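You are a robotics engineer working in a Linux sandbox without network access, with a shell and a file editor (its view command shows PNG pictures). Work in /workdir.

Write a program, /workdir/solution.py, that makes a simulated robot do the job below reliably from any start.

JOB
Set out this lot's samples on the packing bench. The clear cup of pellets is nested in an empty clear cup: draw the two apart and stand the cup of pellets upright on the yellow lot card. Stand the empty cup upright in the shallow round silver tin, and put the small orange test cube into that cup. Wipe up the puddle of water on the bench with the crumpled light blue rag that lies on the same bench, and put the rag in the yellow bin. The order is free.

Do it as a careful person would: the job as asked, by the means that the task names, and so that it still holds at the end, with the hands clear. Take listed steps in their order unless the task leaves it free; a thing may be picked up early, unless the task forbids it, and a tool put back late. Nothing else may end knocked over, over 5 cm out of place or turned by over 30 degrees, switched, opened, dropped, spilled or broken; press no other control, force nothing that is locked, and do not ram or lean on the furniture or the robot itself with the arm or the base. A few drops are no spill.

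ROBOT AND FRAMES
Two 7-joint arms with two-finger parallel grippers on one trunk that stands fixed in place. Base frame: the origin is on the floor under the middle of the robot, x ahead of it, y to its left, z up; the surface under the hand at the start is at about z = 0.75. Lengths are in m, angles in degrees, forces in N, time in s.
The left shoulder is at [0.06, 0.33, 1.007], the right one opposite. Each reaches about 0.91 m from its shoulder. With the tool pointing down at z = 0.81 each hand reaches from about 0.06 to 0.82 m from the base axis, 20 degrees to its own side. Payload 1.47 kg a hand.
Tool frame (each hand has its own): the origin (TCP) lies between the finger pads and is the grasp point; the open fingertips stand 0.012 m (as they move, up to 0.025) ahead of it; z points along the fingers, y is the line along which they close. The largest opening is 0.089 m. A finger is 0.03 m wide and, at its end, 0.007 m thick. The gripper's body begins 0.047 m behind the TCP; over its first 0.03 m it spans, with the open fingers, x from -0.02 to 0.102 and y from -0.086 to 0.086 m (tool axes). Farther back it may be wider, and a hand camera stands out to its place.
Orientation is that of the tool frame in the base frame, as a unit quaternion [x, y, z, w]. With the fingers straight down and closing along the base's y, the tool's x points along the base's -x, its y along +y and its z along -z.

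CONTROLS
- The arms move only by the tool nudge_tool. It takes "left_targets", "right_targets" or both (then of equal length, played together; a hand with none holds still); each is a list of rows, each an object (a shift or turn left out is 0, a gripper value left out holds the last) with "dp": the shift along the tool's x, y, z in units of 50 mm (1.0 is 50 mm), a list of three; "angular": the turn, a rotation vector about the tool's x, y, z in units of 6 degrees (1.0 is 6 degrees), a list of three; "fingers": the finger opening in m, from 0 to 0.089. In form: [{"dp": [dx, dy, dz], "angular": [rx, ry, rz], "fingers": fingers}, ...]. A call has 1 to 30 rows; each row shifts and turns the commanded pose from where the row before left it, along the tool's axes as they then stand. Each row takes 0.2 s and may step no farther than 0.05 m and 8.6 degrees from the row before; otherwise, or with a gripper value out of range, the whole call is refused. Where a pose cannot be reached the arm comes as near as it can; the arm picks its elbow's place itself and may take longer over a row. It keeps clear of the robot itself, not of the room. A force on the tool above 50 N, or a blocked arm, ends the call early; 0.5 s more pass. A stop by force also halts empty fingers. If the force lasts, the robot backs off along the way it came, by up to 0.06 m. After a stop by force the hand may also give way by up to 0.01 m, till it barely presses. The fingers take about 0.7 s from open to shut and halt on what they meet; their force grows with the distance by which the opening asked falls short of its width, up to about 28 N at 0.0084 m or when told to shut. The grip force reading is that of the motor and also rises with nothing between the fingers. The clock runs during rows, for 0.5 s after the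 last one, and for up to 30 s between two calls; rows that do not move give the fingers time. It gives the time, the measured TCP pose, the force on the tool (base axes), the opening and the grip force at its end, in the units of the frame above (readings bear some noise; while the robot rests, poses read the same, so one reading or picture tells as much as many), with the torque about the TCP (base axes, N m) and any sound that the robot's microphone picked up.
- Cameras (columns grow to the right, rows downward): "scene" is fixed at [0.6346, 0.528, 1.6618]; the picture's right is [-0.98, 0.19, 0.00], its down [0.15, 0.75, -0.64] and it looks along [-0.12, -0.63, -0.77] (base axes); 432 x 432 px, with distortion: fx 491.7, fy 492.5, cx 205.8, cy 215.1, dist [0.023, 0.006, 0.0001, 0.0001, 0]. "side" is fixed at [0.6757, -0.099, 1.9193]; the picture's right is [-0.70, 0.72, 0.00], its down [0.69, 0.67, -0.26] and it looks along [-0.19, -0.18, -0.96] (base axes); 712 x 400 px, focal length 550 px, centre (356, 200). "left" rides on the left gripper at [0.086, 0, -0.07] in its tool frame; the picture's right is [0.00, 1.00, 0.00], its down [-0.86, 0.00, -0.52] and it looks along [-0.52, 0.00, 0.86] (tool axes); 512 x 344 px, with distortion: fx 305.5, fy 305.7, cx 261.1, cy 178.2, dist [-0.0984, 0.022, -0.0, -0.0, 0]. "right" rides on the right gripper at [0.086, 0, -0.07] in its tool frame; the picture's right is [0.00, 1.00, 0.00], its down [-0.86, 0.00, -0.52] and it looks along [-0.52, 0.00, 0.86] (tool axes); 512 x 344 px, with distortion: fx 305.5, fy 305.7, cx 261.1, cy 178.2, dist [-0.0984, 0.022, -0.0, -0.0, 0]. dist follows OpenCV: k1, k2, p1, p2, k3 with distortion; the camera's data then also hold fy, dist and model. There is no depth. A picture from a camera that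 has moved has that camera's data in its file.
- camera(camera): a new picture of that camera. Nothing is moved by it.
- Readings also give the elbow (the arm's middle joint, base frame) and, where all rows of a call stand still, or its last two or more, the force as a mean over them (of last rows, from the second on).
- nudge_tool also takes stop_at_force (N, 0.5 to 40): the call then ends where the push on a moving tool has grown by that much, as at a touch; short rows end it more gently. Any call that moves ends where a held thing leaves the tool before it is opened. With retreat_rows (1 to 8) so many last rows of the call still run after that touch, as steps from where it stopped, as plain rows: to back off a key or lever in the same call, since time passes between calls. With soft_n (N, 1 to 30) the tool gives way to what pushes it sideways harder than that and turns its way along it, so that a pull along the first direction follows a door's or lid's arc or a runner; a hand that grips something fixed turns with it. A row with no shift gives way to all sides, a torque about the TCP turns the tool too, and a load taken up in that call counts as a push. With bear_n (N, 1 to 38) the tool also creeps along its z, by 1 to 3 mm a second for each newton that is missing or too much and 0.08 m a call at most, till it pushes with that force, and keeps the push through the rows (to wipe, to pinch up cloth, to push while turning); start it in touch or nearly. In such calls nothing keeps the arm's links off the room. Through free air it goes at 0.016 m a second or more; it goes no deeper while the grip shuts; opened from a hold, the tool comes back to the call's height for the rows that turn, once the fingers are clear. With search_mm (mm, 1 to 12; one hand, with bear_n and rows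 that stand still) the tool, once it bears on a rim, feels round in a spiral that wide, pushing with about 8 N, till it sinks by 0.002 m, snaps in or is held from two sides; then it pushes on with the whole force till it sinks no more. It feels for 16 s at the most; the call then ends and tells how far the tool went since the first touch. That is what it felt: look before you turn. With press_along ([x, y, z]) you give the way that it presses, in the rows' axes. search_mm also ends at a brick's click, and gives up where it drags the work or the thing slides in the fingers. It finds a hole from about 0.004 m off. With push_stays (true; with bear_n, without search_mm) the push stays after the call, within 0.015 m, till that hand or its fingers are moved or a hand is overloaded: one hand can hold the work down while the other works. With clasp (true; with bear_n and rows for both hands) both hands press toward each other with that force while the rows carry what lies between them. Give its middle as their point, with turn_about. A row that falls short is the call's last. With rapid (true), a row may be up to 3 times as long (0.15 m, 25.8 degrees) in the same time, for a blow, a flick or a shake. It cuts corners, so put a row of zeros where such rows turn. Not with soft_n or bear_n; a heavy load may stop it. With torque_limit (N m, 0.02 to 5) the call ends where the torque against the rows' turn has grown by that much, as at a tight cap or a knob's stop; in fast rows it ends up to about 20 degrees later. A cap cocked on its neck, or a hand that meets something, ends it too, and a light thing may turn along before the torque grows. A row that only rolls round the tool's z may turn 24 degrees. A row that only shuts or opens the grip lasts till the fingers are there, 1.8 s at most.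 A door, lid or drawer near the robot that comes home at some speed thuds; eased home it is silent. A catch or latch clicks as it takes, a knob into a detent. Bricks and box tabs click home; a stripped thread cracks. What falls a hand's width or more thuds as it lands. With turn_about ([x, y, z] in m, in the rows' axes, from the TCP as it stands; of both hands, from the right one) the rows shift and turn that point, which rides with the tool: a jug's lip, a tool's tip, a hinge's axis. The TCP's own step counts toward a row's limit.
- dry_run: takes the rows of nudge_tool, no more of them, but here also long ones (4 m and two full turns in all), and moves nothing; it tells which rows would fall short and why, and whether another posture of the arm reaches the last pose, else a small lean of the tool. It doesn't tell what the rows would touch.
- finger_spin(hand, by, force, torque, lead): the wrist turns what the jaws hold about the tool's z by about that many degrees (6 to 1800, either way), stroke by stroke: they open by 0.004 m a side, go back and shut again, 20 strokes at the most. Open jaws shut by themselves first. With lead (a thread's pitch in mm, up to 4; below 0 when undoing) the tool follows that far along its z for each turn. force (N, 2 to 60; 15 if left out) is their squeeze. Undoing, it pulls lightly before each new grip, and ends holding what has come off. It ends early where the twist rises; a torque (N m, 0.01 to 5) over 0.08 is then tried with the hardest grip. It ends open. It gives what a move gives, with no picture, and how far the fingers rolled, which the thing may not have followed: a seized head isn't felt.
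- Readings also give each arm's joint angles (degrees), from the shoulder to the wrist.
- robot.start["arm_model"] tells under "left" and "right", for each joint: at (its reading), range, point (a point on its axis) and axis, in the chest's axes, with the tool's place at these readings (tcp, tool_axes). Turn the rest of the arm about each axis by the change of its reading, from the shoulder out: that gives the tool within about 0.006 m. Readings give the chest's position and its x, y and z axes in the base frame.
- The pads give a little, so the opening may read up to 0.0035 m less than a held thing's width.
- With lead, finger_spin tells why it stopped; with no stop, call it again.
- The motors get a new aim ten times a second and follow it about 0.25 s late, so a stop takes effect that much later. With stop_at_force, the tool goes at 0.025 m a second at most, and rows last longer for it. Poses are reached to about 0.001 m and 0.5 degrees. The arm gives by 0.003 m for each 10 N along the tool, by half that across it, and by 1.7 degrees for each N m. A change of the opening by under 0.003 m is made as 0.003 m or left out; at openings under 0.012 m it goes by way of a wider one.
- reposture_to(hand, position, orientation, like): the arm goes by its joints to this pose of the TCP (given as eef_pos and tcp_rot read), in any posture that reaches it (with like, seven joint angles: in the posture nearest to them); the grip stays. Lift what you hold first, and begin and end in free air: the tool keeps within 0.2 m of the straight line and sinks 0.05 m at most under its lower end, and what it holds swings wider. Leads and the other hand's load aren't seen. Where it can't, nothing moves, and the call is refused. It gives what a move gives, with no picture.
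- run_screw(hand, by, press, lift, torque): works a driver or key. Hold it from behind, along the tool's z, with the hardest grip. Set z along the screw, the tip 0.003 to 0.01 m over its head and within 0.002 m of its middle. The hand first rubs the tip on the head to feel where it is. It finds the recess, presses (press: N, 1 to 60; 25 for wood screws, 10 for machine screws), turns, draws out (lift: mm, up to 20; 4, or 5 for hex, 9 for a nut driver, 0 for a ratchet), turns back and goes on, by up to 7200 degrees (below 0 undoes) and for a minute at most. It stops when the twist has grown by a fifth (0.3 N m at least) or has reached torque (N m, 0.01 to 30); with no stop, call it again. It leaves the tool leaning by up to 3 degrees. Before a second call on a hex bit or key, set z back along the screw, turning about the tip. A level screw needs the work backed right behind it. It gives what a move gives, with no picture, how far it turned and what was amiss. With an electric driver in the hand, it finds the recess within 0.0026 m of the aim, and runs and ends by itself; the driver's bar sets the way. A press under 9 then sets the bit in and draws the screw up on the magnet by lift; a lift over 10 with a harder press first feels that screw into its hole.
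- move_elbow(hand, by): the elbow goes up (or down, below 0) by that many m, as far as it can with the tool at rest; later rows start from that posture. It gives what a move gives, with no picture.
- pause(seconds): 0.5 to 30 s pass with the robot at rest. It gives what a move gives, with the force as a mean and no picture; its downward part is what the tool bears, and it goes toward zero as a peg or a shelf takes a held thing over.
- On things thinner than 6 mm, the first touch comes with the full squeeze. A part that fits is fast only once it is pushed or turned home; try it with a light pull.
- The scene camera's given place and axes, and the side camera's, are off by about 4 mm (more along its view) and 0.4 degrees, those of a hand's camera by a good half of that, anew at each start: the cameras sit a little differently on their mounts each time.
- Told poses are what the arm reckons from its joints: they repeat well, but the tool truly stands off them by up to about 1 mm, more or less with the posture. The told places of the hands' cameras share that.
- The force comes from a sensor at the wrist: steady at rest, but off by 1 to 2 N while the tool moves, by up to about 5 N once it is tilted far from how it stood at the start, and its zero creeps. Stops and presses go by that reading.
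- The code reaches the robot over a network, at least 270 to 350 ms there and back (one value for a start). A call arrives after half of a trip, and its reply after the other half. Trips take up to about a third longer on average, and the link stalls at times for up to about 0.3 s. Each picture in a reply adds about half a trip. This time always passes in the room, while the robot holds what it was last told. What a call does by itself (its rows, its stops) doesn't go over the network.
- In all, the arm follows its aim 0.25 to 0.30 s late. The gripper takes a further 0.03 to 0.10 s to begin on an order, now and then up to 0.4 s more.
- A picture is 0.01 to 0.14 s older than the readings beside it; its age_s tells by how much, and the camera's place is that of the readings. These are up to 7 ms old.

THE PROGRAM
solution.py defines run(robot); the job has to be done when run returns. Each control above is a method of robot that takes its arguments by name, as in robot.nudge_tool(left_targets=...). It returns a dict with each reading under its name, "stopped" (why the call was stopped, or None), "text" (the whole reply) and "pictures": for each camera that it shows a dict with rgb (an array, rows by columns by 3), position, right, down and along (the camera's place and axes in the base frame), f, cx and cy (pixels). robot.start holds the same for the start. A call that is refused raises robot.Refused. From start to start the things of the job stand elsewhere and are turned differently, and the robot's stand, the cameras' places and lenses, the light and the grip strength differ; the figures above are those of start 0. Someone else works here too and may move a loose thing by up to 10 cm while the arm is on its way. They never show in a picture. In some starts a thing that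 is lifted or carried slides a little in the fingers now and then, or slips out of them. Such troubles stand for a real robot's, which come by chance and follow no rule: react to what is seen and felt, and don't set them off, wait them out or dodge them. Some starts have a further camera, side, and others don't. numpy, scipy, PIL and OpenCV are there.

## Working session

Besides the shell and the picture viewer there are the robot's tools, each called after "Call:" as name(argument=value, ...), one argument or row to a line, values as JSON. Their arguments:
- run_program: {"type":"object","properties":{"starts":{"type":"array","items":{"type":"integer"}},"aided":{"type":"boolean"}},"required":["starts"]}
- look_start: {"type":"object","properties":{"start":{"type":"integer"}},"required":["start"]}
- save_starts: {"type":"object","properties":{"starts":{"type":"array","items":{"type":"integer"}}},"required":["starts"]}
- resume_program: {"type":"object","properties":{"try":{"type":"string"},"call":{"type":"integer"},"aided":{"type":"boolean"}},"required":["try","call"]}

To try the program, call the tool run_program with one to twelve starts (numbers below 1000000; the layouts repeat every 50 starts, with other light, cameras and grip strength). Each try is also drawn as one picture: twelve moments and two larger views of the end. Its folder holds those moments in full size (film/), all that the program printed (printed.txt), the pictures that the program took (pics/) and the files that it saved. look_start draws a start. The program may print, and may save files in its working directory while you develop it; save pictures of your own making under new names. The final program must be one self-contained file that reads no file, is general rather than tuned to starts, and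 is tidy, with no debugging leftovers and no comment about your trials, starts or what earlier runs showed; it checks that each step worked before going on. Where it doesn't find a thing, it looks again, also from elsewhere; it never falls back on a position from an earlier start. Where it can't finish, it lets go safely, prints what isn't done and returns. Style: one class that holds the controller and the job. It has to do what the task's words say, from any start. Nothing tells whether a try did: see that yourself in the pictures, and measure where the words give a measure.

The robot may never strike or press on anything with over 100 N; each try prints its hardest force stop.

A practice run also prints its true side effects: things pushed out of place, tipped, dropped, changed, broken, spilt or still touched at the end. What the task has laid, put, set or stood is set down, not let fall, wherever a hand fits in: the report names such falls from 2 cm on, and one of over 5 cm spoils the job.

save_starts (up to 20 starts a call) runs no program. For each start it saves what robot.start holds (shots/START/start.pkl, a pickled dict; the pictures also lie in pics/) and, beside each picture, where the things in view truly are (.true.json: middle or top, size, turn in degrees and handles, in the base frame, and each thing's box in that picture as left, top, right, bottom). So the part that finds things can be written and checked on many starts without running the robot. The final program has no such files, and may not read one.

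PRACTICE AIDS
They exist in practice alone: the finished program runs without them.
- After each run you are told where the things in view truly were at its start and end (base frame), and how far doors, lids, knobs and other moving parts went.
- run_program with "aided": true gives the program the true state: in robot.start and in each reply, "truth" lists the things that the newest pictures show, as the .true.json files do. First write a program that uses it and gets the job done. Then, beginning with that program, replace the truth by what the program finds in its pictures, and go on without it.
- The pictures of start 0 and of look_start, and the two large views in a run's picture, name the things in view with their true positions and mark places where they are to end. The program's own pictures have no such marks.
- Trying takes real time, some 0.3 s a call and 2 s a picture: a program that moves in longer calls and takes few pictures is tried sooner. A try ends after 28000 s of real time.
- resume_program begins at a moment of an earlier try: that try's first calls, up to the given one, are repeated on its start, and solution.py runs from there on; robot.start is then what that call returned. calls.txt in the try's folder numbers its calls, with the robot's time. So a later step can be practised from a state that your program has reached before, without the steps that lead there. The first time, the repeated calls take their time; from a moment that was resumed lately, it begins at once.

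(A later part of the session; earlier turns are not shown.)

```bash
cd /workdir && cat p2_vision.py
```

```text
    # ------------------------------------------------------------- pictures

    def look(self, hand):
        """A new view from the hand's camera."""
        view = self.develop(hand, self.robot.camera(camera=hand)["pictures"][hand], self.reading)
        name = self.held[hand]
        if name in SHAPES:
            self.hide_thing(view, name, (*view.tcp[:2], self.pose(hand)[3]), view.tcp[2] - self.hang[name])
        return view

    def develop(self, hand, picture, reading):
        """Turn a hand camera's picture into a view.

        A view has the camera's geometry and maps of logarithms, relative to the
        bare bench: light, red over green, blue over green, and the red that
        bare bench would have lost to overexposure (burnt).
        """
        view = SimpleNamespace(
            tcp=np.array(reading[hand + "_eef_pos"]), opening=reading[hand + "_gripper_width"],
            tool=Rotation.from_quat(reading[hand + "_tcp_rot"]).as_matrix(),
            axes=np.array([picture["right"], picture["down"], picture["along"]]),
            focal=np.array([picture["f"], picture.get("fy", picture["f"])]),
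            centre=np.array([picture["cx"], picture["cy"]]),
            dist=picture.get("dist", np.zeros(5)),
            clear=np.ones(picture["rgb"].shape[:2], np.float32))
        view.place = picture["position"] + view.tool @ self.mount[hand]
        for finger in self.finger_points(view.opening):
            self.hide(view, view.tcp + finger @ view.tool.T)
        rgb = cv2.GaussianBlur(picture["rgb"].astype(np.float32), (0, 0), 0.8)
        red, light, blue = np.log(rgb + 4).transpose(2, 0, 1)
        red, blue = red - light, blue - light
        sound = (rgb[..., 0] < 246) & (rgb[..., 1] > 0.6 * np.percentile(rgb[..., 1], 75))
        if hand not in self.wood:
            self.wood[hand] = self.bench_colour(view, red, blue, sound)
        wood_red, wood_blue = self.wood[hand]
        bare = sound & (np.abs(red - wood_red) < 0.04) & (np.abs(blue - wood_blue) < 0.07)
        if bare.sum() > 2000:
            wood_red, wood_blue = np.median(red[bare]), np.median(blue[bare])
        red, view.blue = red - wood_red, blue - wood_blue
        lost_green = np.maximum(view.blue, 0) * (rgb[..., 1] > 246)
        view.burnt = np.maximum(lost_green - red, 0) * (rgb[..., 0] > 246)
        view.red = red + 0.25 * (rgb[..., 0] > 246) * (red > 0.08)  # reddish things lose their red first
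        light = light + lost_green
        bare |= view.burnt > 0
        view.light = light - np.median(light[bare] if bare.any() else light)
        return view

    def bench_colour(self, view, red, blue, sound):
        """The commonest pair of red and blue among the sound pixels that show the front strip of the bench."""
        pixels = self.project(view, self.grid((0.42, 0, BENCH), (0.12, 0.6, 0), (CELL, CELL, 1)))
        pixels = pixels[self.sample(sound, pixels) > 0.99]
        count, reds, blues = np.histogram2d(
            self.sample(red, pixels), self.sample(blue, pixels), (60, 35), [(-0.25, 0.35), (-0.75, -0.05)])
        i, j = np.unravel_index(ndimage.gaussian_filter(count, 1.5).argmax(), count.shape)
        return reds[i:i + 2].mean(), blues[j:j + 2].mean()

    def hide(self, view, points):
        """Mark what lies behind the hull of these points as unseen."""
        hull = cv2.convexHull(np.round(self.project(view, points)).astype(np.int32))
        cv2.fillConvexPoly(view.clear, hull, 0)
        cv2.polylines(view.clear, [hull], True, 0, 14)

    def hide_thing(self, view, name, spot, base):
        foot, top, _ = self.rings(name, spot, base)
        self.hide(view, np.vstack([foot[0], top[0]]))

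    @staticmethod
    def project(view, points):
        """The pixel places of points in the base frame."""
        local = (points - view.place) @ view.axes.T
        depth = np.maximum(local[..., 2:], 1e-3 + np.abs(local[..., :2]).max(-1, keepdims=True) / 3)
        flat = np.where(local[..., 2:] > 0, local[..., :2] / depth, 3.0)
        square = np.minimum((flat ** 2).sum(-1, keepdims=True), 1.5)
        return flat * (1 + view.dist[0] * square + view.dist[1] * square ** 2) * view.focal + view.centre

    @staticmethod
    def sample(image, pixels):
        """The image's values at these pixel places; zero outside of it."""
        image = image.astype(np.float32, copy=False)
        return ndimage.map_coordinates(image, [pixels[..., 1], pixels[..., 0]], order=1)

    @staticmethod
    def grid(centre, spans, steps):
        """The points of a regular grid round a centre, their coordinates along the last axis."""
        axes = [c + np.arange(-round(span / step), round(span / step) + 1) * step
                for c, span, step in zip(centre, spans, steps)]
        return np.stack(np.meshgrid(*axes, indexing="ij"), -1)

    @staticmethod
    def spread(points, places):
        """The points, shifted to each of these (x, y)."""
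        return np.c_[places, np.zeros(len(places))][:, None] + points

    def plan_view(self, view, images, centre, span, z=BENCH):
        """The (x, y) of square cells round a centre, and the images as they lie on them at height z."""
        cells = self.grid((*centre[:2], z), (span, span, 0), (CELL, CELL, 1))[:, :, 0]
        pixels = self.project(view, cells)
        return cells[..., :2], [self.sample(image, pixels) for image in images]

    def calibrate(self, hand, views):
        """Find the camera's shift on its mount from the outline of the open fingers."""
        view = views[-1]
        bright = np.clip(np.exp(np.max([each.light for each in views], 0)), 0.2, 0.6)
        pad = view.opening / 2 + 0.0002
        corners = np.array([[0.0147, pad + 0.0073, -0.002], [0.0147, pad + 0.0073, 0.0114],
                            [0.0147, pad, 0.0114], [-0.0147, pad, 0.0114], [-0.0147, pad, -0.009]])
        normals = np.repeat([[0, 1, 0], [0.5, 0, 0.85], [0, -1, 0], [0, -1, 0]], 6, 0)
        edge = np.linspace(corners[:-1], corners[1:], 10, axis=1)[:, 2:-2].reshape(-1, 3)
        edge, normals = (np.vstack([part, part * (1, -1, 1)]) for part in (edge, normals))
        shift = np.zeros(3)
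        for span, step, gap in ((0.009, 0.0015, 0.0015), (0.0015, 0.0005, 0.0007), (0.0006, 0.0002, 0.0005)):
            shifts = self.grid(shift, [span] * 3, [step] * 3).reshape(-1, 3)
            outside, inside = (
                self.sample(bright, self.project(view, view.tcp + (points - shifts[:, None]) @ view.tool.T))
                for points in (edge + gap * normals, edge - gap * normals))
            shift = shifts[(outside - inside).mean(1).argmax()]
        self.mount[hand] = self.mount[hand] + shift
        for view in views:
            view.place = view.place + view.tool @ shift

    # ------------------------------------------------------- finding things

    @staticmethod
    def colouring(view, name):
        """A map that rises by about 1 across the thing's outline, and where its colour may be showing."""
        light, red, blue, burnt = view.light, view.red, view.blue, view.burnt > 0.01
        grey = blue - red
        if name == "cube":
            reddish = (red > 0.18) & (blue > -0.3 - 1.3 * red) & (light > -1.5)
            vivid, washed_out = (red > 0.33) & (blue < -0.15), blue < 0.8 - 1.6 * red  # by glare or a cup's wall
            return np.clip(red, 0, 0.45) / 0.33, reddish * np.maximum(vivid, 0.5 * washed_out)
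        if name == "bin":
            return np.clip(-blue, 0, 0.6) / 0.45, (blue < -0.35) & ((red > 0.06) | burnt) & (red < 0.5)
        if name == "card":
            return np.clip(-blue, -0.2, 0.5) / 0.4, (blue < -0.25) & (np.abs(red) < 0.09) & (light > -0.5) | burnt
        if name == "tin":
            silver = (grey > 0.28) & (grey < 0.65) & (light > -1.0) & (red > -0.2)
            return np.clip(grey, 0, 0.5) / 0.4 * (red > -0.3), silver
        clear = (grey < 0.45) & (light > -1.0)
        if name == "fallen cup":  # seen through both walls
            clear = (grey > 0.06) & (grey < 0.6) & (light > -1.0) & (light < 0.35)
        if name == "empty cup":  # the other cup is known by its pellets, and the card may show through it
            clear &= (grey > 0.06) & (light < 0.22)
        return np.clip(grey, -1, 0.45) / 0.13, clear

    @staticmethod
    def rings(name, spots, base):
        """Foot points, top points and outward normals round a thing at each (x, y, yaw)."""
        shape = SHAPES[name]
        if shape.round:
            angle = np.radians(np.arange(0, 360, 5))
            normal = np.c_[np.cos(angle), np.sin(angle)]
            foot, top = shape.a * normal, shape.b * normal
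        else:
            normal = np.repeat([[1, 0], [0, 1], [-1, 0], [0, -1]], 12, 0)
            along = np.tile(np.linspace(-0.9, 0.9, 12), 4)[:, None] * normal[:, ::-1]
            foot = top = (normal + along) * (shape.a, shape.b)
        spots = np.atleast_2d(spots)
        turns = Rotation.from_euler("z", -spots[:, 2], degrees=True).as_matrix()[:, :2]
        origin = np.c_[spots[:, :2], np.full(len(spots), base)][:, None]
        return origin + foot @ turns, origin + top @ turns + (0, 0, shape.height), normal @ turns

    def standing_outline(self, view, name, spots, gap):
        """For each spot, the pixels a gap inside and outside of the outline of a thing that stands there."""
        shape = SHAPES[name]
        foot, top, normal = self.rings(name, spots, self.base[name])
        flare = (shape.b - shape.a) / shape.height if shape.round else 0
        sight = view.place - foot
        facing = ((normal * sight).sum(2) - flare * sight[..., 2]) / np.linalg.norm(sight[..., :2], axis=2)
        # The outline runs along the foot of walls that face the camera and the top of the others.
        edge = foot + np.clip(0.5 - facing / 0.35, 0, 1)[..., None] * (top - foot)
        normal = normal * gap * np.linalg.norm(view.place - edge, axis=2, keepdims=True) / view.focal[0]
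        return self.project(view, edge - normal), self.project(view, edge + normal)

    def lying_outline(self, view, name, spots, gap):
        """The same for the fallen cup, whose outline is the hull of its two rims."""
        spots = np.atleast_2d(spots)
        foot, top, _ = self.rings("empty cup", (0, 0, 0), -SHAPES[name].a)
        rims = Rotation.from_euler("y", 2 * LEAN, degrees=True).apply(np.vstack([foot[0], top[0]])[::3])
        turns = Rotation.from_euler("z", -spots[:, 2], degrees=True).as_matrix()
        pixels = self.project(view, self.spread(rims @ turns + (0, 0, BENCH + SHAPES[name].b), spots[:, :2]))
        middle = pixels.mean(1, keepdims=True)
        normals = self.heading(np.arange(0, 360, 2.5))
        rays = normals.T[::3]
        bounds = ((pixels - middle) @ normals).max(1)
        reach = np.stack([(bounds / np.maximum(ray @ normals, 1e-3)).min(1) for ray in rays], 1)[..., None]
        return middle + (reach - gap) * rays, middle + (reach + gap) * rays

    def outline_score(self, view, name, spots, gap):
        """For each spot, the contrast across the thing's outline and the share of it in the thing's colour.

        Both are sampled a gap of pixels from the outline, and fall off where under half of it is seen.
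        """
        outline = self.lying_outline if name == "fallen cup" else self.standing_outline
        inside, outside = outline(view, name, spots, gap)
        rise, colour = self.colouring(view, name)
        gain = 1.5 + 1.5 * (self.sample(view.burnt, outside) > 0.05)
        contrast = np.tanh(gain * (self.sample(rise, inside) - self.sample(rise, outside)))
        seen = self.sample(view.clear, inside) * self.sample(view.clear, outside) > 0.99
        count = np.maximum(seen.sum(1), 0.5 * seen.shape[1])
        return (contrast * seen).sum(1) / count, (self.sample(colour, inside) * seen).sum(1) / count

    def pellets_at(self, view, places):
        """Whether the dark, grainy look of pellets shows in a cup that stood at each of these places."""
        grain = np.abs(view.light - cv2.GaussianBlur(view.light, (0, 0), 2.5))
        patch = self.grid((0, 0, BENCH + 0.032), (0.012, 0.012, 0), (0.004, 0.004, 1)).reshape(-1, 3)
        pixels = self.project(view, self.spread(patch, places))
        light, grey = self.sample(view.light, pixels), self.sample(view.blue - view.red, pixels)
        grainy = np.median(self.sample(grain, pixels), 1) > 0.02
        return grainy & (light.mean(1) < -0.15) & (light.mean(1) > -0.9) & (grey.mean(1) < 0.45)

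    def fit(self, view, name, near=None, within=0.13):
        """The thing's (x, y, yaw) in this view, or None; anywhere, or within a distance of a place."""
        shape, base = SHAPES[name], self.base[name]
        step = 0.004 if name == "cube" else 0.005
        centre, spans = ((0.42, 0.05), (0.28, 0.65)) if near is None else (near[:2], (within, within))
        places = self.grid(centre, spans, (step, step)).reshape(-1, 2)
        reach = 0.75 * shape.b
        probes = self.grid((0, 0, base + shape.height / 2), (reach, reach, 0), (reach, reach, 1)).reshape(-1, 3)
        possible = np.maximum(self.colouring(view, name)[1], 1 - view.clear)
        keep = self.sample(possible, self.project(view, self.spread(probes, places))).mean(1) > 0.35
        if name in CUPS:
            keep[keep] = self.pellets_at(view, places[keep]) == (name == "pellet cup" or self.nested)
        places = places[keep]
        if not len(places):
            return None
        yaws = {"cube": range(0, 90, 15), "fallen cup": range(0, 360, 15)}.get(name, range(0, 180, 10))
        yaws = [0] if shape.round else yaws
        spots = np.array([(x, y, yaw) for x, y in places for yaw in yaws])
        coarse = max(3.0, 0.004 * view.focal[0] / (view.place[2] - base))
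        scores = np.concatenate([np.prod(self.outline_score(view, name, part, coarse), 0)
                                 for part in np.array_split(spots, len(spots) // 4000 + 1)])
        spot = spots[scores.argmax()]
        for span, step, twist, gap in ((0.005, 0.001, 2.5, 2.5), (0.001, 0.00025, 0.6, 1.5)):
            spots = self.grid(spot, (span, span, 0 if shape.round else 4 * twist), (step, step, twist)).reshape(-1, 3)
            spot = spots[self.outline_score(view, name, spots, gap)[0].argmax()]
        contrast, colour = self.outline_score(view, name, spot, 3.0)
        return spot if contrast[0] > 0.55 and colour[0] > 0.55 else None

    @staticmethod
    def rag_colour(view):
        return (view.red < -0.19) & (view.red > -0.55) & (view.blue > 0.18) & (view.blue < 0.65) & (view.light > -1.2)

    def fit_rag(self, view):
        """The (x, y, yaw) of the rag's middle and long axis where it lies on the bench, or None."""
        bare = (np.abs(view.red) < 0.12) & (view.light > -1.0)
        cells, (cloth, bare, clear) = self.plan_view(
            view, [self.rag_colour(view), bare, view.clear], (0.55, -0.3), 0.42, BENCH + 0.012)
        labels, _ = ndimage.label(ndimage.binary_closing(cloth * clear > 0.5, iterations=2))
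        areas = np.bincount(labels.ravel())[1:] * CELL ** 2
        for label in np.argsort(-areas)[:np.count_nonzero(areas > 0.0012)] + 1:
            blob = labels == label
            ring = ndimage.binary_dilation(blob, iterations=8) & ~ndimage.binary_dilation(blob, iterations=4)
            if areas[label - 1] < 0.03 and bare[ring & (clear > 0.5)].sum() > 0.5 * ring.sum():
                points = cells[blob]
                axis = np.linalg.eigh(np.cov(points.T))[1][:, 1]
                return np.array([*points.mean(0), np.degrees(np.arctan2(axis[1], axis[0]))])
        return None

    def wet_patches(self, view, centre, span):
        """The (x, y) of the wet cells of each patch round a centre, largest first.

        Water is a little greyer than the bench about it and, unlike a sheen, has a sharp edge.
        """
        grey = view.blue - view.red - view.burnt
        flat = (np.abs(view.red + view.burnt) < 0.12) | (view.burnt > 0)
        flat &= (grey > -0.18) & (grey < 0.27) & (view.light > -0.9) & (view.clear > 0)
        # Glints are small; the rims of other things blend into the bench and would pass for water.
        other = ndimage.binary_propagation(ndimage.binary_opening(~flat, np.ones((5, 5))), np.ones((3, 3)), ~flat)
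        flat &= ~ndimage.binary_dilation(other, np.ones((11, 11)))
        cells, (grey, seen) = self.plan_view(view, [cv2.GaussianBlur(grey, (0, 0), 1), flat], centre, span)
        seen = seen > 0.5
        dry = seen & (grey < 0.07)
        for _ in range(2):
            weight = ndimage.gaussian_filter(dry.astype(float), 0.025 / CELL) + 1e-4
            excess = grey - ndimage.gaussian_filter(grey * dry, 0.025 / CELL) / weight
            dry = seen & ~ndimage.binary_dilation(seen & (excess > 0.035), iterations=2)
        labels, count = ndimage.label(ndimage.binary_opening(seen & (excess > 0.05), np.ones((2, 2))))
        patches = []
        for label in range(1, count + 1):
            patch = labels == label
            inner = patch & ~ndimage.binary_erosion(patch, iterations=3)
            outer = seen & ndimage.binary_dilation(patch, iterations=3) & ~ndimage.binary_dilation(patch)
            if outer.any() and np.median(grey[inner]) - np.median(grey[outer]) > 0.04:
                patches.append(cells[patch])
        return sorted(patches, key=len, reverse=True)
```

```bash
cd /workdir && sed -n 1,420p p3_job.py
```

```text
    # ------------------------------------------------- going to see a thing

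    def overview(self, hand, place, height=0.23):
        """A pose from which the camera has this place well in view, past a held rag; a held cup stays upright."""
        yaw = self.easy_yaw(hand, place)
        if self.held[hand] == "rag":
            place = place[:2] + 0.11 * self.heading(yaw + 90)
        back = max(0.0, self.bearing(hand, place)[1] - 0.5)
        pitch = np.degrees(np.arctan2(back + 0.07, height + 0.08)) - 31
        if self.held[hand] in CUPS:
            pitch = 0
        return np.array([*(np.array(place[:2]) - back * self.heading(yaw)), BENCH + height, yaw, pitch])

    @staticmethod
    def heading(yaw):
        return np.array([np.cos(np.radians(yaw)), np.sin(np.radians(yaw))])

    @staticmethod
    def apart(one, other):
        return np.hypot(one[0] - other[0], one[1] - other[1])

    def without(self, view, name):
        """A copy of the view in which this thing, if it stands at a noted place, is marked as unseen."""
        view = SimpleNamespace(**{**vars(view), "clear": view.clear.copy()})
        if name in self.spot and name != self.held["left"]:
            self.hide_thing(view, name, self.spot[name], self.base[name])
        return view

    def uncovered(self, view, name):
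        """The view less what may cover this thing or pass for it."""
        view = self.without(view, {"card": "pellet cup", "empty cup": "tin", "fallen cup": "tin"}.get(name))
        if name == "bin":
            view.clear *= 1 - cv2.dilate(self.rag_colour(view).astype(np.uint8), np.ones((9, 9)))
        return view

    def see(self, view, name, near=None, within=0.13):
        """Note the thing's place if this view shows it. Returns whether it does."""
        if name == "fallen cup":
            return self.see_fallen_cup(view, near, within)
        names = CUPS if self.nested and name in CUPS else [name]
        outer = names[-1]  # while the cups are nested, the outer one gives the outline of both
        spot = self.fit_rag(view) if name == "rag" else self.fit(self.uncovered(view, outer), outer, near, within)
        if spot is not None:
            self.spot.update(dict.fromkeys(names, spot))
        return spot is not None

    def see_fallen_cup(self, view, near, within):
        """Note the empty cup's place and whether it stands or lies, by the outline that fits better."""
        view = self.without(self.uncovered(view, "fallen cup"), "pellet cup")
        spots = {name: self.fit(view, name, near, within) for name in ("empty cup", "fallen cup")}
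        scores = {name: self.outline_score(view, name, spot, 2.0)[0][0]
                  for name, spot in spots.items() if spot is not None}
        if scores:
            best = max(scores, key=scores.get)
            self.spot.update(dict.fromkeys(spots, spots[best]))
            self.tipped = best == "fallen cup"
        return bool(scores)

    def glimpse(self, view, name):
        """Whether enough of the thing shows right at its noted place, though it may be partly hidden."""
        outer = "empty cup" if self.nested and name in CUPS else name
        return (name in SHAPES and name in self.spot
                and min(self.outline_score(self.uncovered(view, outer), outer, self.spot[name], 3.0)) > 0.3)

    def see_again(self, view, name):
        return self.see(view, name, self.spot[name]) or self.glimpse(view, name)

    def see_together(self, view, name, other):
        """Whether the view shows two things that share a spot."""
        return (self.see_again(view, name)
                and (self.see(view, other, self.spot[name], 0.025) or self.glimpse(view, other))
                and self.apart(self.spot[name], self.spot[other]) < 0.013)

    def find(self, hand, name):
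        """A view of the thing from close by; where it is not as last seen, the bench is searched."""
        known = [(self.spot[name], 0.23), (self.spot[name], 0.32)] if name in self.spot else []
        for place, height in known + [(place, 0.30) for place in LOOKOUTS[hand]]:
            for _ in range(3):
                self.travel(hand, self.overview(hand, place, height))
                view = self.look(hand)
                if not (self.see(view, name, place, 0.04) or self.see(view, name) or self.glimpse(view, name)):
                    break
                if self.apart(self.spot[name], place) < 0.05:
                    return view
                place, height = self.spot[name], 0.23
        raise Setback(f"the {name} is nowhere to be seen")

    def survey(self):
        """Calibrate both cameras and take first note of where things are."""
        self.travel("right", PARKED["right"], fingers=OPEN)
        for hand, names in (("left", ("tin", "card", "cube", "pellet cup")), ("right", ("bin", "rag"))):
            views = []
            for place in LOOKOUTS[hand][:2]:
                self.travel(hand, self.overview(hand, place, 0.32), fingers=OPEN)
                views.append(self.look(hand))
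            self.travel(hand, PARKED[hand])
            self.calibrate(hand, views)
            for view in views:
                for name in names:
                    if name not in self.spot:
                        self.see(view, name)

    def room_round(self, view, place):
        """Plan cells round a place, and each one's distance to the nearest brown, red or dark thing."""
        solid = ((view.red > 0.11) | (view.light < -0.9)) & (self.without(view, "cube").clear > 0)
        bare = (np.abs(view.red) < 0.06) & (np.abs(view.blue) < 0.1) | (view.burnt > 0)
        cells, (solid, bare) = self.plan_view(view, [solid, bare], place, 0.16)
        past_edge = np.maximum.accumulate(bare.sum(1) > 10)[:, None]  # before the bench's edge lies the floor
        solid = ndimage.binary_opening(solid * past_edge > 0.5, iterations=2)
        return cells, ndimage.distance_transform_edt(~solid) * CELL if solid.any() else np.ones(solid.shape)

    def over(self, name, z, yaw, pitch):
        """The pose at a thing; a leaning hand stands back, so that its fingertips do not reach past it."""
        if name == "fallen cup":  # it is gripped at the end that lies away from the camera
            return np.array([*(self.spot[name][:2] + END * self.heading(yaw)), z, yaw, pitch])
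        lean = np.sin(np.radians(pitch))
        return np.array([*(self.spot[name][:2] - 0.037 * lean * self.heading(yaw)), z - 0.008 * lean, yaw, pitch])

    def choose_turn(self, hand, view, name, z, opening, turns):
        """Of these (yaw, pitch, cost), the turn within reach that gives most room and a view of the thing."""
        place = self.spot[name][:2]
        cells, room = self.room_round(view, place)
        posts = [(SHOULDER[hand], 0.08, BENCH + 0.5)] + [
            (self.spot[other][:2], SHAPES[other].b, self.base[other] + SHAPES[other].height)
            for other in (*CUPS, "tin")
            if other in self.spot and other != self.held[hand] and self.apart(self.spot[other], place) > 0.03]
        easy = self.easy_yaw(hand, place)
        sight = np.linspace((0.086, 0, -0.10), (0, 0, 0.03), 8)  # the camera's line of sight on the way down
        outline = np.vstack([self.hand_points(opening), sight])
        ranked = []
        for yaw, pitch, cost in turns:
            swing = (SIDE[hand] * (yaw - easy) + 10) % 360 - 10
            if swing > 300:
                continue
            points = self.over(name, z, yaw, pitch)[:3] + self.attitude(yaw, pitch).apply(outline)
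            aside = self.sample(room, ((points[:, :2] - cells[0, 0]) / CELL)[:, ::-1])
            gaps = [np.hypot(aside, np.maximum(points[:, 2] - BENCH - SHAPES["bin"].height, 0))]
            gaps += [np.hypot(np.maximum(np.linalg.norm(points[:, :2] - middle, axis=1) - radius, 0),
                              np.maximum(points[:, 2] - top, 0)) for middle, radius, top in posts]
            tight, hidden = np.split((np.maximum(0.022 - np.min(gaps, 0), 0) / 0.022) ** 2, [-len(sight)])
            cost += swing / 360 + 6 * tight.max() + tight.sum() + hidden.max()
            cost += sum(0.5 + 2 * (pose[4] == pitch) for pose in self.tried
                        if self.apart(pose, place) < 0.03 and self.heading(pose[3] - yaw)[0] > 0.7)
            ranked.append((cost, easy + SIDE[hand] * swing, pitch))
        for _, yaw, pitch in sorted(ranked)[:12]:
            pose = self.over(name, z, yaw, pitch)
            if self.reachable(hand, pose):
                self.tried.append(pose)
                return yaw, pitch
        raise Setback(f"the {name} is out of reach")

    @staticmethod
    def upright_turns():
        return [(yaw, 0, 0) for yaw in range(0, 360, 15)]

    def close_in(self, hand, name, z, opening, heights, turns):
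        """Come down over a thing to these heights above z, finding it afresh at each.

        turns() gives the turns to choose from. Returns the last view.
        """
        for _ in range(4):
            yaw, pitch = self.choose_turn(hand, self.find(hand, name), name, z, opening, turns())
            for height in heights:
                before = self.spot[name]
                pose = self.over(name, z + height, yaw, pitch)
                if height == heights[0]:
                    self.travel(hand, pose, fingers=None if self.held[hand] else opening)
                else:
                    self.move(hand, pose, 0.1)
                view = self.look(hand)
                if not self.see_again(view, name) or self.apart(self.spot[name], before) > 0.012:
                    break
                self.settle(hand, self.over(name, z, yaw, pitch))
            else:
                return view
        raise Setback(f"the {name} cannot be made out from close by")

    def check_place(self, hand, name, within):
        """Take a last look before gripping or letting go, in case the thing has been moved."""
        before = self.spot[name]
        if self.see(self.look(hand), name, before) and self.apart(self.spot[name], before) > within:
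            raise Setback(f"the {name} is no longer under the hand")

    # -------------------------------------------------------- cups and cube

    def take(self, name, heights, turns):
        """Grip a cup or the cube across its top with the left hand."""
        hand, shape = "left", SHAPES[name]
        width, opening = 2 * shape.b, WIDE[name]
        z = self.base[name] + shape.height - HOLD_DEPTH[name] + self.fingertip(width)
        self.close_in(hand, name, z, opening, heights, turns)
        if self.lower(hand, self.over(name, z, *self.pose(hand)[3:])[2], 2.0):
            raise Setback(f"the fingers met something on the way down to the {name}")
        self.check_place(hand, name, 0.008)
        if not -0.007 < self.grip(hand, width - SQUEEZE) - width < 0.009:
            self.grip(hand, opening)
            raise Setback(f"the fingers did not close on the {name}")
        self.held[hand], self.taken_at[hand] = name, self.pose(hand)
        self.hang[name] = self.measured(hand)[0][2] - self.base[name]
        self.base[name] = BENCH

    def still_holds(self, hand):
        """Whether the fingers stand as far apart as what they took would keep them."""
        name = self.held[hand]
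        least = CLOTH if name == "rag" else 2 * SHAPES[name].b - SQUEEZE + 0.0012
        return self.reading[hand + "_gripper_width"] > least

    def check_hold(self, hand):
        if not self.still_holds(hand):
            raise Setback(f"the {self.held[hand]} slipped out of the fingers")

    def let_go(self, hand, opening=None):
        self.grip(hand, opening or WIDE[self.held[hand]])
        self.held[hand] = None
        self.lift(hand, BENCH + 0.16, 0.12)

    def fallen_cup_turns(self):
        """Leaning over the fallen cup's mouth, or straight down at either of its ends."""
        mouth = self.spot["fallen cup"][2]
        return [(mouth, -LEAN, 0), (mouth, 0, 2), (mouth + 180, 0, 2)]

    def right_cup(self):
        """If the empty cup has fallen over, stand it up on the place where the cups were found.

        A hand that leans over the cup's mouth can swing it upright. Where there
        is no room to lean, the cup is first laid down on that place.
        """
        hand, name = "left", "fallen cup"
        if self.held[hand]:
            self.put_back(hand)
        for _ in range(4):
            self.spot[name] = self.spot["empty cup"]
            self.find(hand, name)
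            if not self.tipped:
                return
            self.base["empty cup"] = BENCH
            self.travel(hand, self.overview(hand, self.nest))
            view = self.without(self.look(hand), name)
            self.take(name, (0.07,), self.fallen_cup_turns)
            *_, yaw, pitch = self.pose(hand)
            by_foot = self.heading(yaw - self.spot[name][2])[0] < 0
            self.lift(hand, BENCH + 0.205, 0.08)
            self.check_hold(hand)
            self.spot[name] = self.spot["empty cup"] = self.nest
            easy = self.easy_yaw(hand, self.nest)
            if pitch < -LEAN / 2:
                z = BENCH + SHAPES[name].a + END
                yaw, pitch = self.choose_turn(hand, view, name, z, OPEN, [(yaw, LEAN, 0) for yaw in range(0, 360, 15)])
                pose = np.array([*self.nest[:2], z, yaw, pitch])
            else:
                z = BENCH + self.hang[name]
                turns = [(easy + swing, -LEAN, 0) for swing in range(0, 300, 15) if swing % 180 <= 120]
                mouth, _ = self.choose_turn(hand, view, name, z, OPEN, turns)
                pose = self.over(name, z, easy + (mouth - easy + 180 * by_foot + 1) % 360 - 1, 0)
            self.tried = []
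            self.travel(hand, pose + (0, 0, 0.04, 0, 0))
            self.check_hold(hand)
            self.lower(hand, z - 0.012, 1.2, 0.01)
            self.let_go(hand)
        raise Setback("the empty cup lies on its side")

    def stand_cup(self, name, target, seat):
        """Take a cup and stand it on the target, whose surface is at this height."""
        hand = "left"
        if self.held[hand] != name:
            if name == "empty cup" and self.nested:
                raise Setback("the cup of pellets is still in it")
            if name == "empty cup" and self.troubled:
                self.right_cup()
            if target not in self.spot:
                self.find(hand, target)
            self.take(name, (0.08, 0.025), self.upright_turns)
            if self.nested:
                self.nested, self.nest = False, self.spot[name]
            self.lift(hand, BENCH + 0.205, 0.08)
            self.check_hold(hand)
        z = seat + self.hang[name]
        self.close_in(hand, target, z, OPEN, (0.11, 0.045), self.upright_turns)
        self.check_hold(hand)
        if not self.lower(hand, z + 0.012, 1.5):
            self.lower(hand, z - 0.008, 1.2, 0.008)
        if self.measured(hand)[0][2] > z + 0.016:
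            raise Setback(f"the {name} met something above the {target}")
        self.check_place(hand, target, 0.02)
        self.let_go(hand)
        self.base[name], self.spot[name] = seat, np.array([*self.pose(hand)[:2], 0])

    def stand_together(self, name, other):
        """Whether a cup is seen upright on the middle of its target, from one of three sides."""
        hand = "left"
        for swing in (0, 45, 90):
            place = self.spot[name][:2]
            self.travel(hand, [*place, BENCH + 0.16, self.easy_yaw(hand, place) + swing, 0], fingers=OPEN)
            if self.see_together(self.look(hand), name, other):
                return True
        return False

    def cube_turns(self):
        """Turns for gripping the cube; a skew or a lean is worth it only where room is short."""
        return [(self.spot["cube"][2] + face + skew, pitch, abs(skew) / 8 + pitch / 16)
                for face in range(0, 360, 90) for skew in (0, -12, 12, -24, 24) for pitch in (0, 12, 22, 30)]

    def put_cube_in_cup(self):
        hand = "left"
        if self.base["empty cup"] == BENCH:
            raise Setback("the empty cup is not in the tin")
        if self.held[hand] != "cube":
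            self.take("cube", (0.09,), self.cube_turns)
            self.lift(hand, BENCH + 0.15, 0.12)
            self.check_hold(hand)
        width = self.reading[hand + "_gripper_width"]
        # The knuckles flare out 0.05 m behind the fingertips, so that is how deep they go.
        z = BENCH + FLOOR + SHAPES["empty cup"].height - 0.05 + self.fingertip(width)
        view = self.close_in(hand, "tin", z, width, (0.11,), self.upright_turns)
        if not self.see_together(view, "tin", "empty cup"):
            raise Setback("the empty cup is not to be seen in the tin")
        self.settle(hand, self.spot["empty cup"])
        self.check_hold(hand)
        if self.lower(hand, z, 1.5) and self.measured(hand)[0][2] > z + 0.012:
            raise Setback("the cube met the cup's rim")
        self.check_place(hand, "tin", 0.02)
        self.let_go(hand, width + 0.006)

    def cube_is_in_cup(self):
        view = self.find("left", "tin")
        cells, (orange,) = self.plan_view(view, [view.red > 0.2], self.spot["tin"], 0.04, BENCH + 0.02)
        inside = np.linalg.norm(cells - self.spot["tin"][:2], axis=2) < 0.036
        return orange[inside].sum() * CELL ** 2 > 0.0002

    # -------------------------------------------------------- rag and water

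    def find_puddle(self):
        """The (x, y) of the puddle's cells."""
        hand = "right"
        for place in LOOKOUTS[hand][1:] + LOOKOUTS[hand][:1]:
            for _ in range(2):
                self.travel(hand, self.overview(hand, place))
                patches = self.wet_patches(self.look(hand), place, 0.24)
                if not patches or len(patches[0]) * CELL ** 2 < 0.0008:
                    break
                middle = patches[0].mean(0)
                if self.apart(middle, place) < 0.03:
                    return np.vstack([patch for patch in patches if self.apart(patch.mean(0), middle) < 0.07])
                place = middle
        raise Setback("the puddle is nowhere to be seen")

    def take_rag(self):
        """Pinch the rag's folds so that cloth stands out beyond the fingertips."""
        hand = "right"
        for _ in range(3):
            self.find(hand, "rag")
            before = self.spot["rag"]
            easy = self.easy_yaw(hand, before)
            distance = self.bearing(hand, before)[1]
            pitch = np.clip((distance - 0.68) * 230, 0, 35)
            swing = (before[2] - easy + 135) % 180 - 135
            yaw = easy + np.clip(swing, -25 if pitch > 5 else -135, 12)
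            ahead = self.fingertip(0) * np.sin(np.radians(pitch)) * self.heading(yaw)
            self.travel(hand, [*(before[:2] - ahead), BENCH + 0.09, yaw, pitch], fingers=WIDE["rag"])
            if self.see(self.look(hand), "rag") and self.apart(self.spot["rag"], before) < 0.025:
                break
        else:
            raise Setback("the rag cannot be made out from close by")
        self.move(hand, [*(self.spot["rag"][:2] - ahead), BENCH + 0.06, yaw, pitch])
        for gap in (0.010, 0.002):  # under the shut fingertips; a rag that lies flat needs the lower pinch
            self.lower(hand, BENCH + gap + self.fingertip(0), 4.0)
            if self.grip(hand, 0) > CLOTH:
                break
            self.grip(hand, WIDE["rag"])
        else:
            raise Setback("the fingers did not catch the rag")
        self.held[hand], self.taken_at[hand] = "rag", self.pose(hand)
        self.lift(hand, BENCH + 0.14, 0.12)
        self.check_hold(hand)

    def puddle_circle(self):
        middle = self.puddle.mean(0)
        return middle, np.linalg.norm(self.puddle - middle, axis=1).max()

    def strokes(self, yaw):
        """The ends of overlapping strokes, to and fro across this yaw, over the puddle and what was pushed off it."""
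        middle, radius = self.puddle_circle()
        axes = np.array([self.heading(yaw), self.heading(yaw + 90)])
        along, across = axes @ (np.vstack([self.puddle, *self.wet]) - middle).T
        strokes = []
        for lane in np.linspace(along.min(), along.max(), int(np.ptp(along) / 0.012) + 2):
            wet = across[np.abs(along - lane) < 0.012]
            if len(wet):
                ends = np.array([(lane, wet.max() + 0.022), (lane, wet.min() - 0.022)])
                ends /= np.maximum(np.linalg.norm(ends, axis=1, keepdims=True) / (radius + 0.04), 1)
                strokes.append(middle + ends[::(-1) ** len(strokes)] @ axes)
        return strokes

    def wipe(self):
        hand = "right"
        yaw = self.easy_yaw(hand, self.puddle.mean(0))
        strokes = self.strokes(yaw)
        self.travel(hand, [*strokes[0][0], BENCH + 0.06, yaw, 0])
        self.lower(hand, BENCH + 0.02, 3.0)
        for stroke in strokes:
            start = self.pose(hand)
            legs = [np.linspace(first, last, int(self.apart(first, last) / 0.01) + 2)[1:]
                    for first, last in ((start[:2], stroke[0]), stroke)]
            poses = np.array([(*place, *start[2:]) for place in np.vstack(legs)])
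            for part in np.array_split(poses, len(poses) // 30 + 1):
                part[:, 2] = self.pose(hand)[2]
                self.play(hand, part, bear_n=5)
            self.check_hold(hand)
        self.lift(hand, BENCH + 0.14, 0.12)

    def water_left(self):
        """The wet patches near the puddle's place, seen past the held rag from both sides."""
        hand = "right"
        middle, radius = self.puddle_circle()
        yaw = self.easy_yaw(hand, middle)
        wet = []
        for side in (1, -1):
            place = middle + side * 0.08 * self.heading(yaw + 90)
            self.travel(hand, [*place, BENCH + 0.24, yaw, 0])
            wet += [patch for patch in self.wet_patches(self.look(hand), middle, radius + 0.10)
```

```bash
cd /workdir && sed -n 420,560p p3_job.py; echo ------; cat dev.py; echo ------; cat h_resume.py; echo ------; cat inject.py; echo -----; cat sm.py; cat lg.sh; ls runs | tail -30; ls bak
```

```text
            wet += [patch for patch in self.wet_patches(self.look(hand), middle, radius + 0.10)
                    if len(patch) >= 6 and self.apart(patch.mean(0), middle) < radius + 0.06]
        return wet

    def wipe_up(self):
        """Wipe in two passes, the second also over whatever the first has spread."""
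        if self.puddle is None:
            self.puddle = self.find_puddle()
        if self.held["right"] != "rag":
            self.take_rag()
        for _ in range(2):
            self.wipe()
            self.wet = self.water_left()

    def bin_rag(self):
        hand = "right"
        if self.held[hand] != "rag":
            self.take_rag()
        z = BENCH + 0.05
        self.close_in(hand, "bin", z, 0.0, (0.16,), lambda: [(self.spot["bin"][2] + half, 0, 0) for half in (0, 180)])
        self.check_hold(hand)
        self.move(hand, [*self.pose(hand)[:2], BENCH + 0.11, *self.pose(hand)[3:]], 0.1)
        self.lower(hand, BENCH + 0.042, 2.0)
        self.check_place(hand, "bin", 0.025)
        # The folds spring back and cling, so the fingers open further as the bin leaves them room.
        for opening, height in ((0.03, 0.062), (0.054, 0.105)):
            self.grip(hand, opening)
            self.lift(hand, BENCH + height, 0.06)
        self.let_go(hand, OPEN)

    def rag_is_in_bin(self):
        """Whether cloth shows within the bin's rim and next to none of it outside."""
        view, shape = self.find("right", "bin"), SHAPES["bin"]
        *middle, yaw = self.spot["bin"]
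        cells, (cloth,) = self.plan_view(view, [self.rag_colour(view)], middle, 0.14, BENCH + shape.height)
        local = np.abs((cells - middle) @ np.array([self.heading(yaw), self.heading(yaw + 90)]).T)
        inside = (local < (shape.a + 0.004, shape.b + 0.004)).all(2)
        labels, _ = ndimage.label(cloth > 0.5)
        rag = np.isin(labels, labels[inside]) & (labels > 0)
        return rag.sum() * CELL ** 2 > 0.001 and rag[~inside].sum() < 0.1 * rag.sum()

    # -------------------------------------------------------------- the job

    def take_stock(self, hand):
        """After a setback, make sure of what the hand holds and get it clear of things."""
        self.reading = self.robot.pause(seconds=1)
        self.aim[hand] = self.measured(hand)
        self.troubled = True
        if self.held[hand] and not self.still_holds(hand):
            self.give_up(hand)

    def give_up(self, hand):
        """Let go short of the goal; the cup of pellets may then be back in the empty cup."""
        name = self.held[hand]
        self.let_go(hand)
        if name == "pellet cup":
            self.travel(hand, self.overview(hand, self.spot["empty cup"]))
            self.nested = self.pellets_at(self.look(hand), self.spot["empty cup"][None, :2])[0]
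            self.base[name] = BENCH + FLOOR * self.nested

    def put_back(self, hand):
        """Set down what the hand holds where it was taken from."""
        self.travel(hand, self.taken_at[hand] + (0, 0, 0.09, 0, 0))
        self.lower(hand, self.taken_at[hand][2] - 0.005, 1.5)
        self.give_up(hand)

    def withdraw(self, hand):
        """Empty the hand and park it."""
        for _ in range(2):
            try:
                if self.held[hand]:
                    self.take_stock(hand)
                if self.held[hand]:
                    self.put_back(hand)
                self.travel(hand, PARKED[hand])
                return
            except (Setback, self.robot.Refused) as setback:
                print(f"The {hand} hand could not withdraw: {setback}")

    def attempt(self, step, done):
        """Work at a step until its check passes, a few times at most. Returns what went wrong, if anything."""
        trouble, self.tried = "", []
        for _ in range(5):
            try:
                if trouble:
                    print(f"Trying again to {step.task} ({trouble}).")
                    self.take_stock(step.hand)
                if trouble or not done:
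                    step.work()
                if step.check():
                    return ""
                trouble = "it does not look done"
            except (Setback, self.robot.Refused) as setback:
                trouble = str(setback)
        return trouble

    def run(self):
        steps = [
            Step("stand the cup of pellets on the card", "left",
                 lambda: self.stand_cup("pellet cup", "card", BENCH + SHAPES["card"].height),
                 lambda: self.stand_together("pellet cup", "card")),
            Step("stand the empty cup in the tin", "left",
                 lambda: self.stand_cup("empty cup", "tin", BENCH + FLOOR),
                 lambda: self.stand_together("tin", "empty cup")),
            Step("put the cube into the empty cup", "left", self.put_cube_in_cup, self.cube_is_in_cup),
            Step("wipe up the puddle", "right", self.wipe_up, lambda: not self.wet),
            Step("put the rag in the bin", "right", self.bin_rag, self.rag_is_in_bin),
        ]
        trouble = self.attempt(Step("look over the bench", "left", self.survey, lambda: True), done=False)
        if trouble:
            print(f"Nothing is done: the bench could not be looked over ({trouble}).")
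            return
        busy, troubles = "left", {}
        for step in steps + steps[:3]:  # the samples are looked over once more at the end
            if step.hand != busy or self.held["left"]:
                self.withdraw(busy)
                busy = step.hand
            troubles[step.task] = self.attempt(step, done=troubles.get(step.task) == "")
        self.withdraw(busy)
        for task, trouble in troubles.items():
            print(f"Not done: {task} ({trouble})." if trouble else f"Done: {task}.")


def run(robot):
    SampleJob(robot).run()
------


# ======================= development wrapper =======================
import pickle, time, traceback
NM={'fallen cup':'weighing cup','pellet cup':'sample cup','empty cup':'weighing cup','tin':'empty sample tin','card':'lot card','cube':'orange test cube','bin':'parts bin','rag':'bench rag'}
class Tap:
    def __init__(s,robot): s.r=robot; s.start=robot.start; s.Refused=robot.Refused; s.T={}; s.n=0; s.pics=[]; s.log=open('log.txt','w'); s.t=0; s.track(robot.start); s.short=[]
    def track(s,r):
        s.t=r.get('time_s',s.t)
        for t in r.get('truth',[]) or []:
            if t['name'] in NM.values(): s.T[t['name']]=t
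    def say(s,*a): print('[%d %.0fs]'%(s.n,s.t),*a,file=s.log,flush=True)
    def __getattr__(s,name):
        f=getattr(s.r,name)
        def g(**kw):
            r=f(**kw); s.n+=1; s.track(r)
            if name=='nudge_tool':
                h='left' if 'left_targets' in kw else 'right'
                s.say('  ',h,len(kw[h+'_targets']),{k:v for k,v in kw.items() if 'targets' not in k} or '',r[h+'_eef_pos'],'F',r[h+'_force'],'w',r[h+'_gripper_width'],'g',r[h+'_grasp_force'],'q7',r[h+'_joint angles'][6],'ez %.2f'%r[h+'_elbow'][2],r['stopped'] or '',{k:v for k,v in r.items() if 'sound' in k or 'hear' in k} or '')
            if name=='camera': s.pic=r
            if name=='dry_run' and 'short' in r['text']: s.say('   dry',r['text'][:150])
            return r
        return g
class Dev(SampleJob):
    def __init__(s,robot): s.tap=Tap(robot); s.recs=[]; super().__init__(s.tap)
    def look(s,hand):
        v=super().look(hand); p=dict(s.tap.pic['pictures'][hand]); v.id=s.tap.n
        p['png']=cv2.imencode('.png',p.pop('rgb'))[1]
        s.recs.append(dict(id=v.id,hand=hand,pic=p,reading={k:x for k,x in s.reading.items() if k not in('pictures','truth','text')},truth=dict(s.tap.T),held=s.held[hand],hang=dict(s.hang),base=dict(s.base),nested=s.nested,spot=dict(s.spot),mount=dict(s.mount),wood=dict(s.wood),caller=traceback.extract_stack()[-2].name,fits=[]))
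        s.tap.say('look',hand,s.recs[-1]['caller']); return v
    def see(s,view,name,*a,**k):
        s.last_fit=(0,0); t0=time.process_time(); ok=super().see(view,name,*a,**k); t=s.tap.T.get(NM[name]); e=''
        if ok and t: e='err %s'%np.round((s.spot[name][:2]-t['centre'][:2])*1000,1)+(' yaw %.0f'%((s.spot[name][2]-t['yaw']+45)%90-45) if name in('cube','card','bin') else '')
        s.tap.say('see',name,'in',view.id,np.round(s.spot[name],4) if ok else 'NO',e,np.round(s.last_fit,2),'cpu %.1f'%(time.process_time()-t0))
        for r in s.recs:
            if r['id']==view.id: r['fits'].append((name,a,k,s.spot[name] if ok else None))
        return ok
    def wet_patches(s,view,*a):
        r=super().wet_patches(view,*a); s.tap.say('wet',[(len(p),np.round(p.mean(0),3).tolist()) for p in r[:6]]); return r
    def choose_turn(s,*a):
        r=super().choose_turn(*a); s.tap.say('turn',a[2],np.round(r)); return r
    def cube_is_in_cup(s):
        r=super().cube_is_in_cup(); s.tap.say('cube in cup',r); return r
    def rag_is_in_bin(s):
        r=super().rag_is_in_bin(); s.tap.say('rag in bin',r); return r
    def outline_score(s,view,name,spots,gap):
        r=super().outline_score(view,name,spots,gap)
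        if np.ndim(spots)==1: s.last_fit=(r[0][0],r[1][0])
        return r
    def take_stock(s,hand):
        s.tap.say('SETBACK',getattr(Setback,'last','')); Setback.last=''; super().take_stock(hand)
def _init(self,*a): Exception.__init__(self,*a); Setback.last=str(a)
Setback.__init__=_init
def run(robot):
    d=Dev(robot)
    try: d.run()
    finally: pickle.dump(d.recs,open('recs.pkl','wb'))
------


# ======================= harness: start with the empty cup fallen (development only) =======================
def run(robot):
    d=Dev(robot); d.nested=False; d.troubled=True; d.base['pellet cup']=BENCH+0.001; d.nest=d.spot['empty cup']=np.array([0.4,-0.08,0])
    try:
        d.grip('left',OPEN); d.survey()
        print('RESULT',d.attempt(Step('cup','left',lambda:d.stand_cup('empty cup','tin',BENCH+FLOOR),lambda:d.stand_together('tin','empty cup')),False) or 'ok')
        d.withdraw('left')
    finally: pickle.dump(d.recs,open('recs.pkl','wb'))
------


# ======================= fault injection (development only) =======================
class Faulty(Dev):
    done=set()
    def drop(s,hand,tag):
        s.done.add(tag); name=s.held[hand]; s.tap.say('INJECT',tag); print('INJECT',tag,s.tap.n)
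        s.grip(hand,WIDE[name]); s.grip(hand,0 if name=='rag' else 2*SHAPES[name].b-SQUEEZE)
        raise Setback('injected slip')
    def lift(s,hand,z,speed=0.22):
        name=s.held[hand]
        if False and name not in s.done:
            super().lift(hand,s.pose(hand)[2]+0.10,0.08); s.drop(hand,name)
        super().lift(hand,z,speed)
    def close_in(s,hand,name,*a):
        h=s.held[hand]
        if h=='cube' and 'cube' not in s.done: p=s.pose(hand); p[:2]=(p[:2]+s.spot['tin'][:2])/2; s.move(hand,p); s.drop(hand,'cube')
        if False and 'rag3' not in s.done:
            p=s.pose(hand); p[:2]=(s.puddle.mean(0)*0.65+s.spot['bin'][:2]*0.35); s.move(hand,p); s.drop(hand,'rag3')
        return super().close_in(hand,name,*a)
    def wipe(s):
        if False: s.drop('right','rag1')
        return super().wipe()
    n=0
    def play(s,hand,poses,fingers=None,**o):
        r=super().play(hand,poses,fingers,**o)
        if 'bear_n' in o:
            s.n+=1
            if False: s.drop(hand,'rag2')
        return r
def run(robot):
    d=Faulty(robot)
    try: d.run()
    finally: pickle.dump(d.recs,open('recs.pkl','wb'))
-----
# summary of dev runs: sm.py 015
import sys,glob,re,numpy as np,collections
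E=collections.defaultdict(list)
for d in sorted(glob.glob(f'/workdir/runs/{sys.argv[1]}_*')):
    L=open(d+'/log.txt').read().splitlines(); out=[]
    for l in L:
        m=re.match(r'\[(\d+) (\d+)s\] see (.*) in (\d+) (NO|\[.*?\]) (err \[(.*?)\])?.*\[(.*?)\] cpu',l)
        if m:
            sc=[float(x) for x in m[8].split()]
            if m[5]=='NO':
                if int(m[1])>11: out.append(f'NO {m[3]}@{m[4]}{sc}')
            elif m[7]:
                e=np.hypot(*[float(x) for x in m[7].split()]); E[m[3]].append((e,*sc))
                if e>(20 if m[3]=='rag' else 5): out.append(f'ERR {m[3]}@{m[4]} {e:.0f}{sc}')
        if 'SETBACK' in l or '   dry' in l or 'sound' in l or 'hear' in l: out.append(l[:110])
        if 'stopped' in l and 'as much as' not in l and 'changed' not in l: out.append(l[-120:])
    print(d.split('/')[-1],L[-1].split(']')[0]+']',' | '.join(out)[:900])
for n,e in E.items():
    e=np.array(e); print(n,len(e),'err',np.percentile(e[:,0],[50,95,100]).round(1),'contrast',np.percentile(e[:,1],[0,5,50]),'col',np.percentile(e[:,2],[0,5,50]))
#!/bin/bash
# lg.sh run from to [all]
f=$(ls -d runs/$1*|head -1)/log.txt
awk -v a=$2 -v b=$3 '{n=substr($1,2)+0; if(n>=a&&n<=b)print}' $f | { if [ "$4" = all ]; then cat; else grep -v -E "^\[[0-9]+ [0-9]+s\] (   |look)"; fi; } | cut -c1-${W:-190}
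021_start48
021_start53
021_start85
022_start129511
022_start135591
022_start136678
022_start184908
022_start446332
022_start484430
022_start626938
022_start645216
022_start67004
022_start688873
022_start788117
022_start832025
023_start223526
023_start284394
023_start353884
023_start417057
023_start442435
023_start455652
023_start512492
023_start517189
023_start578929
023_start63705
023_start640253
023_start712756
026_start578929
026_start63705
027_start578929
p0_head.py
p1_arm.py
p2_vision.py
p3_job.py
solution.py
```

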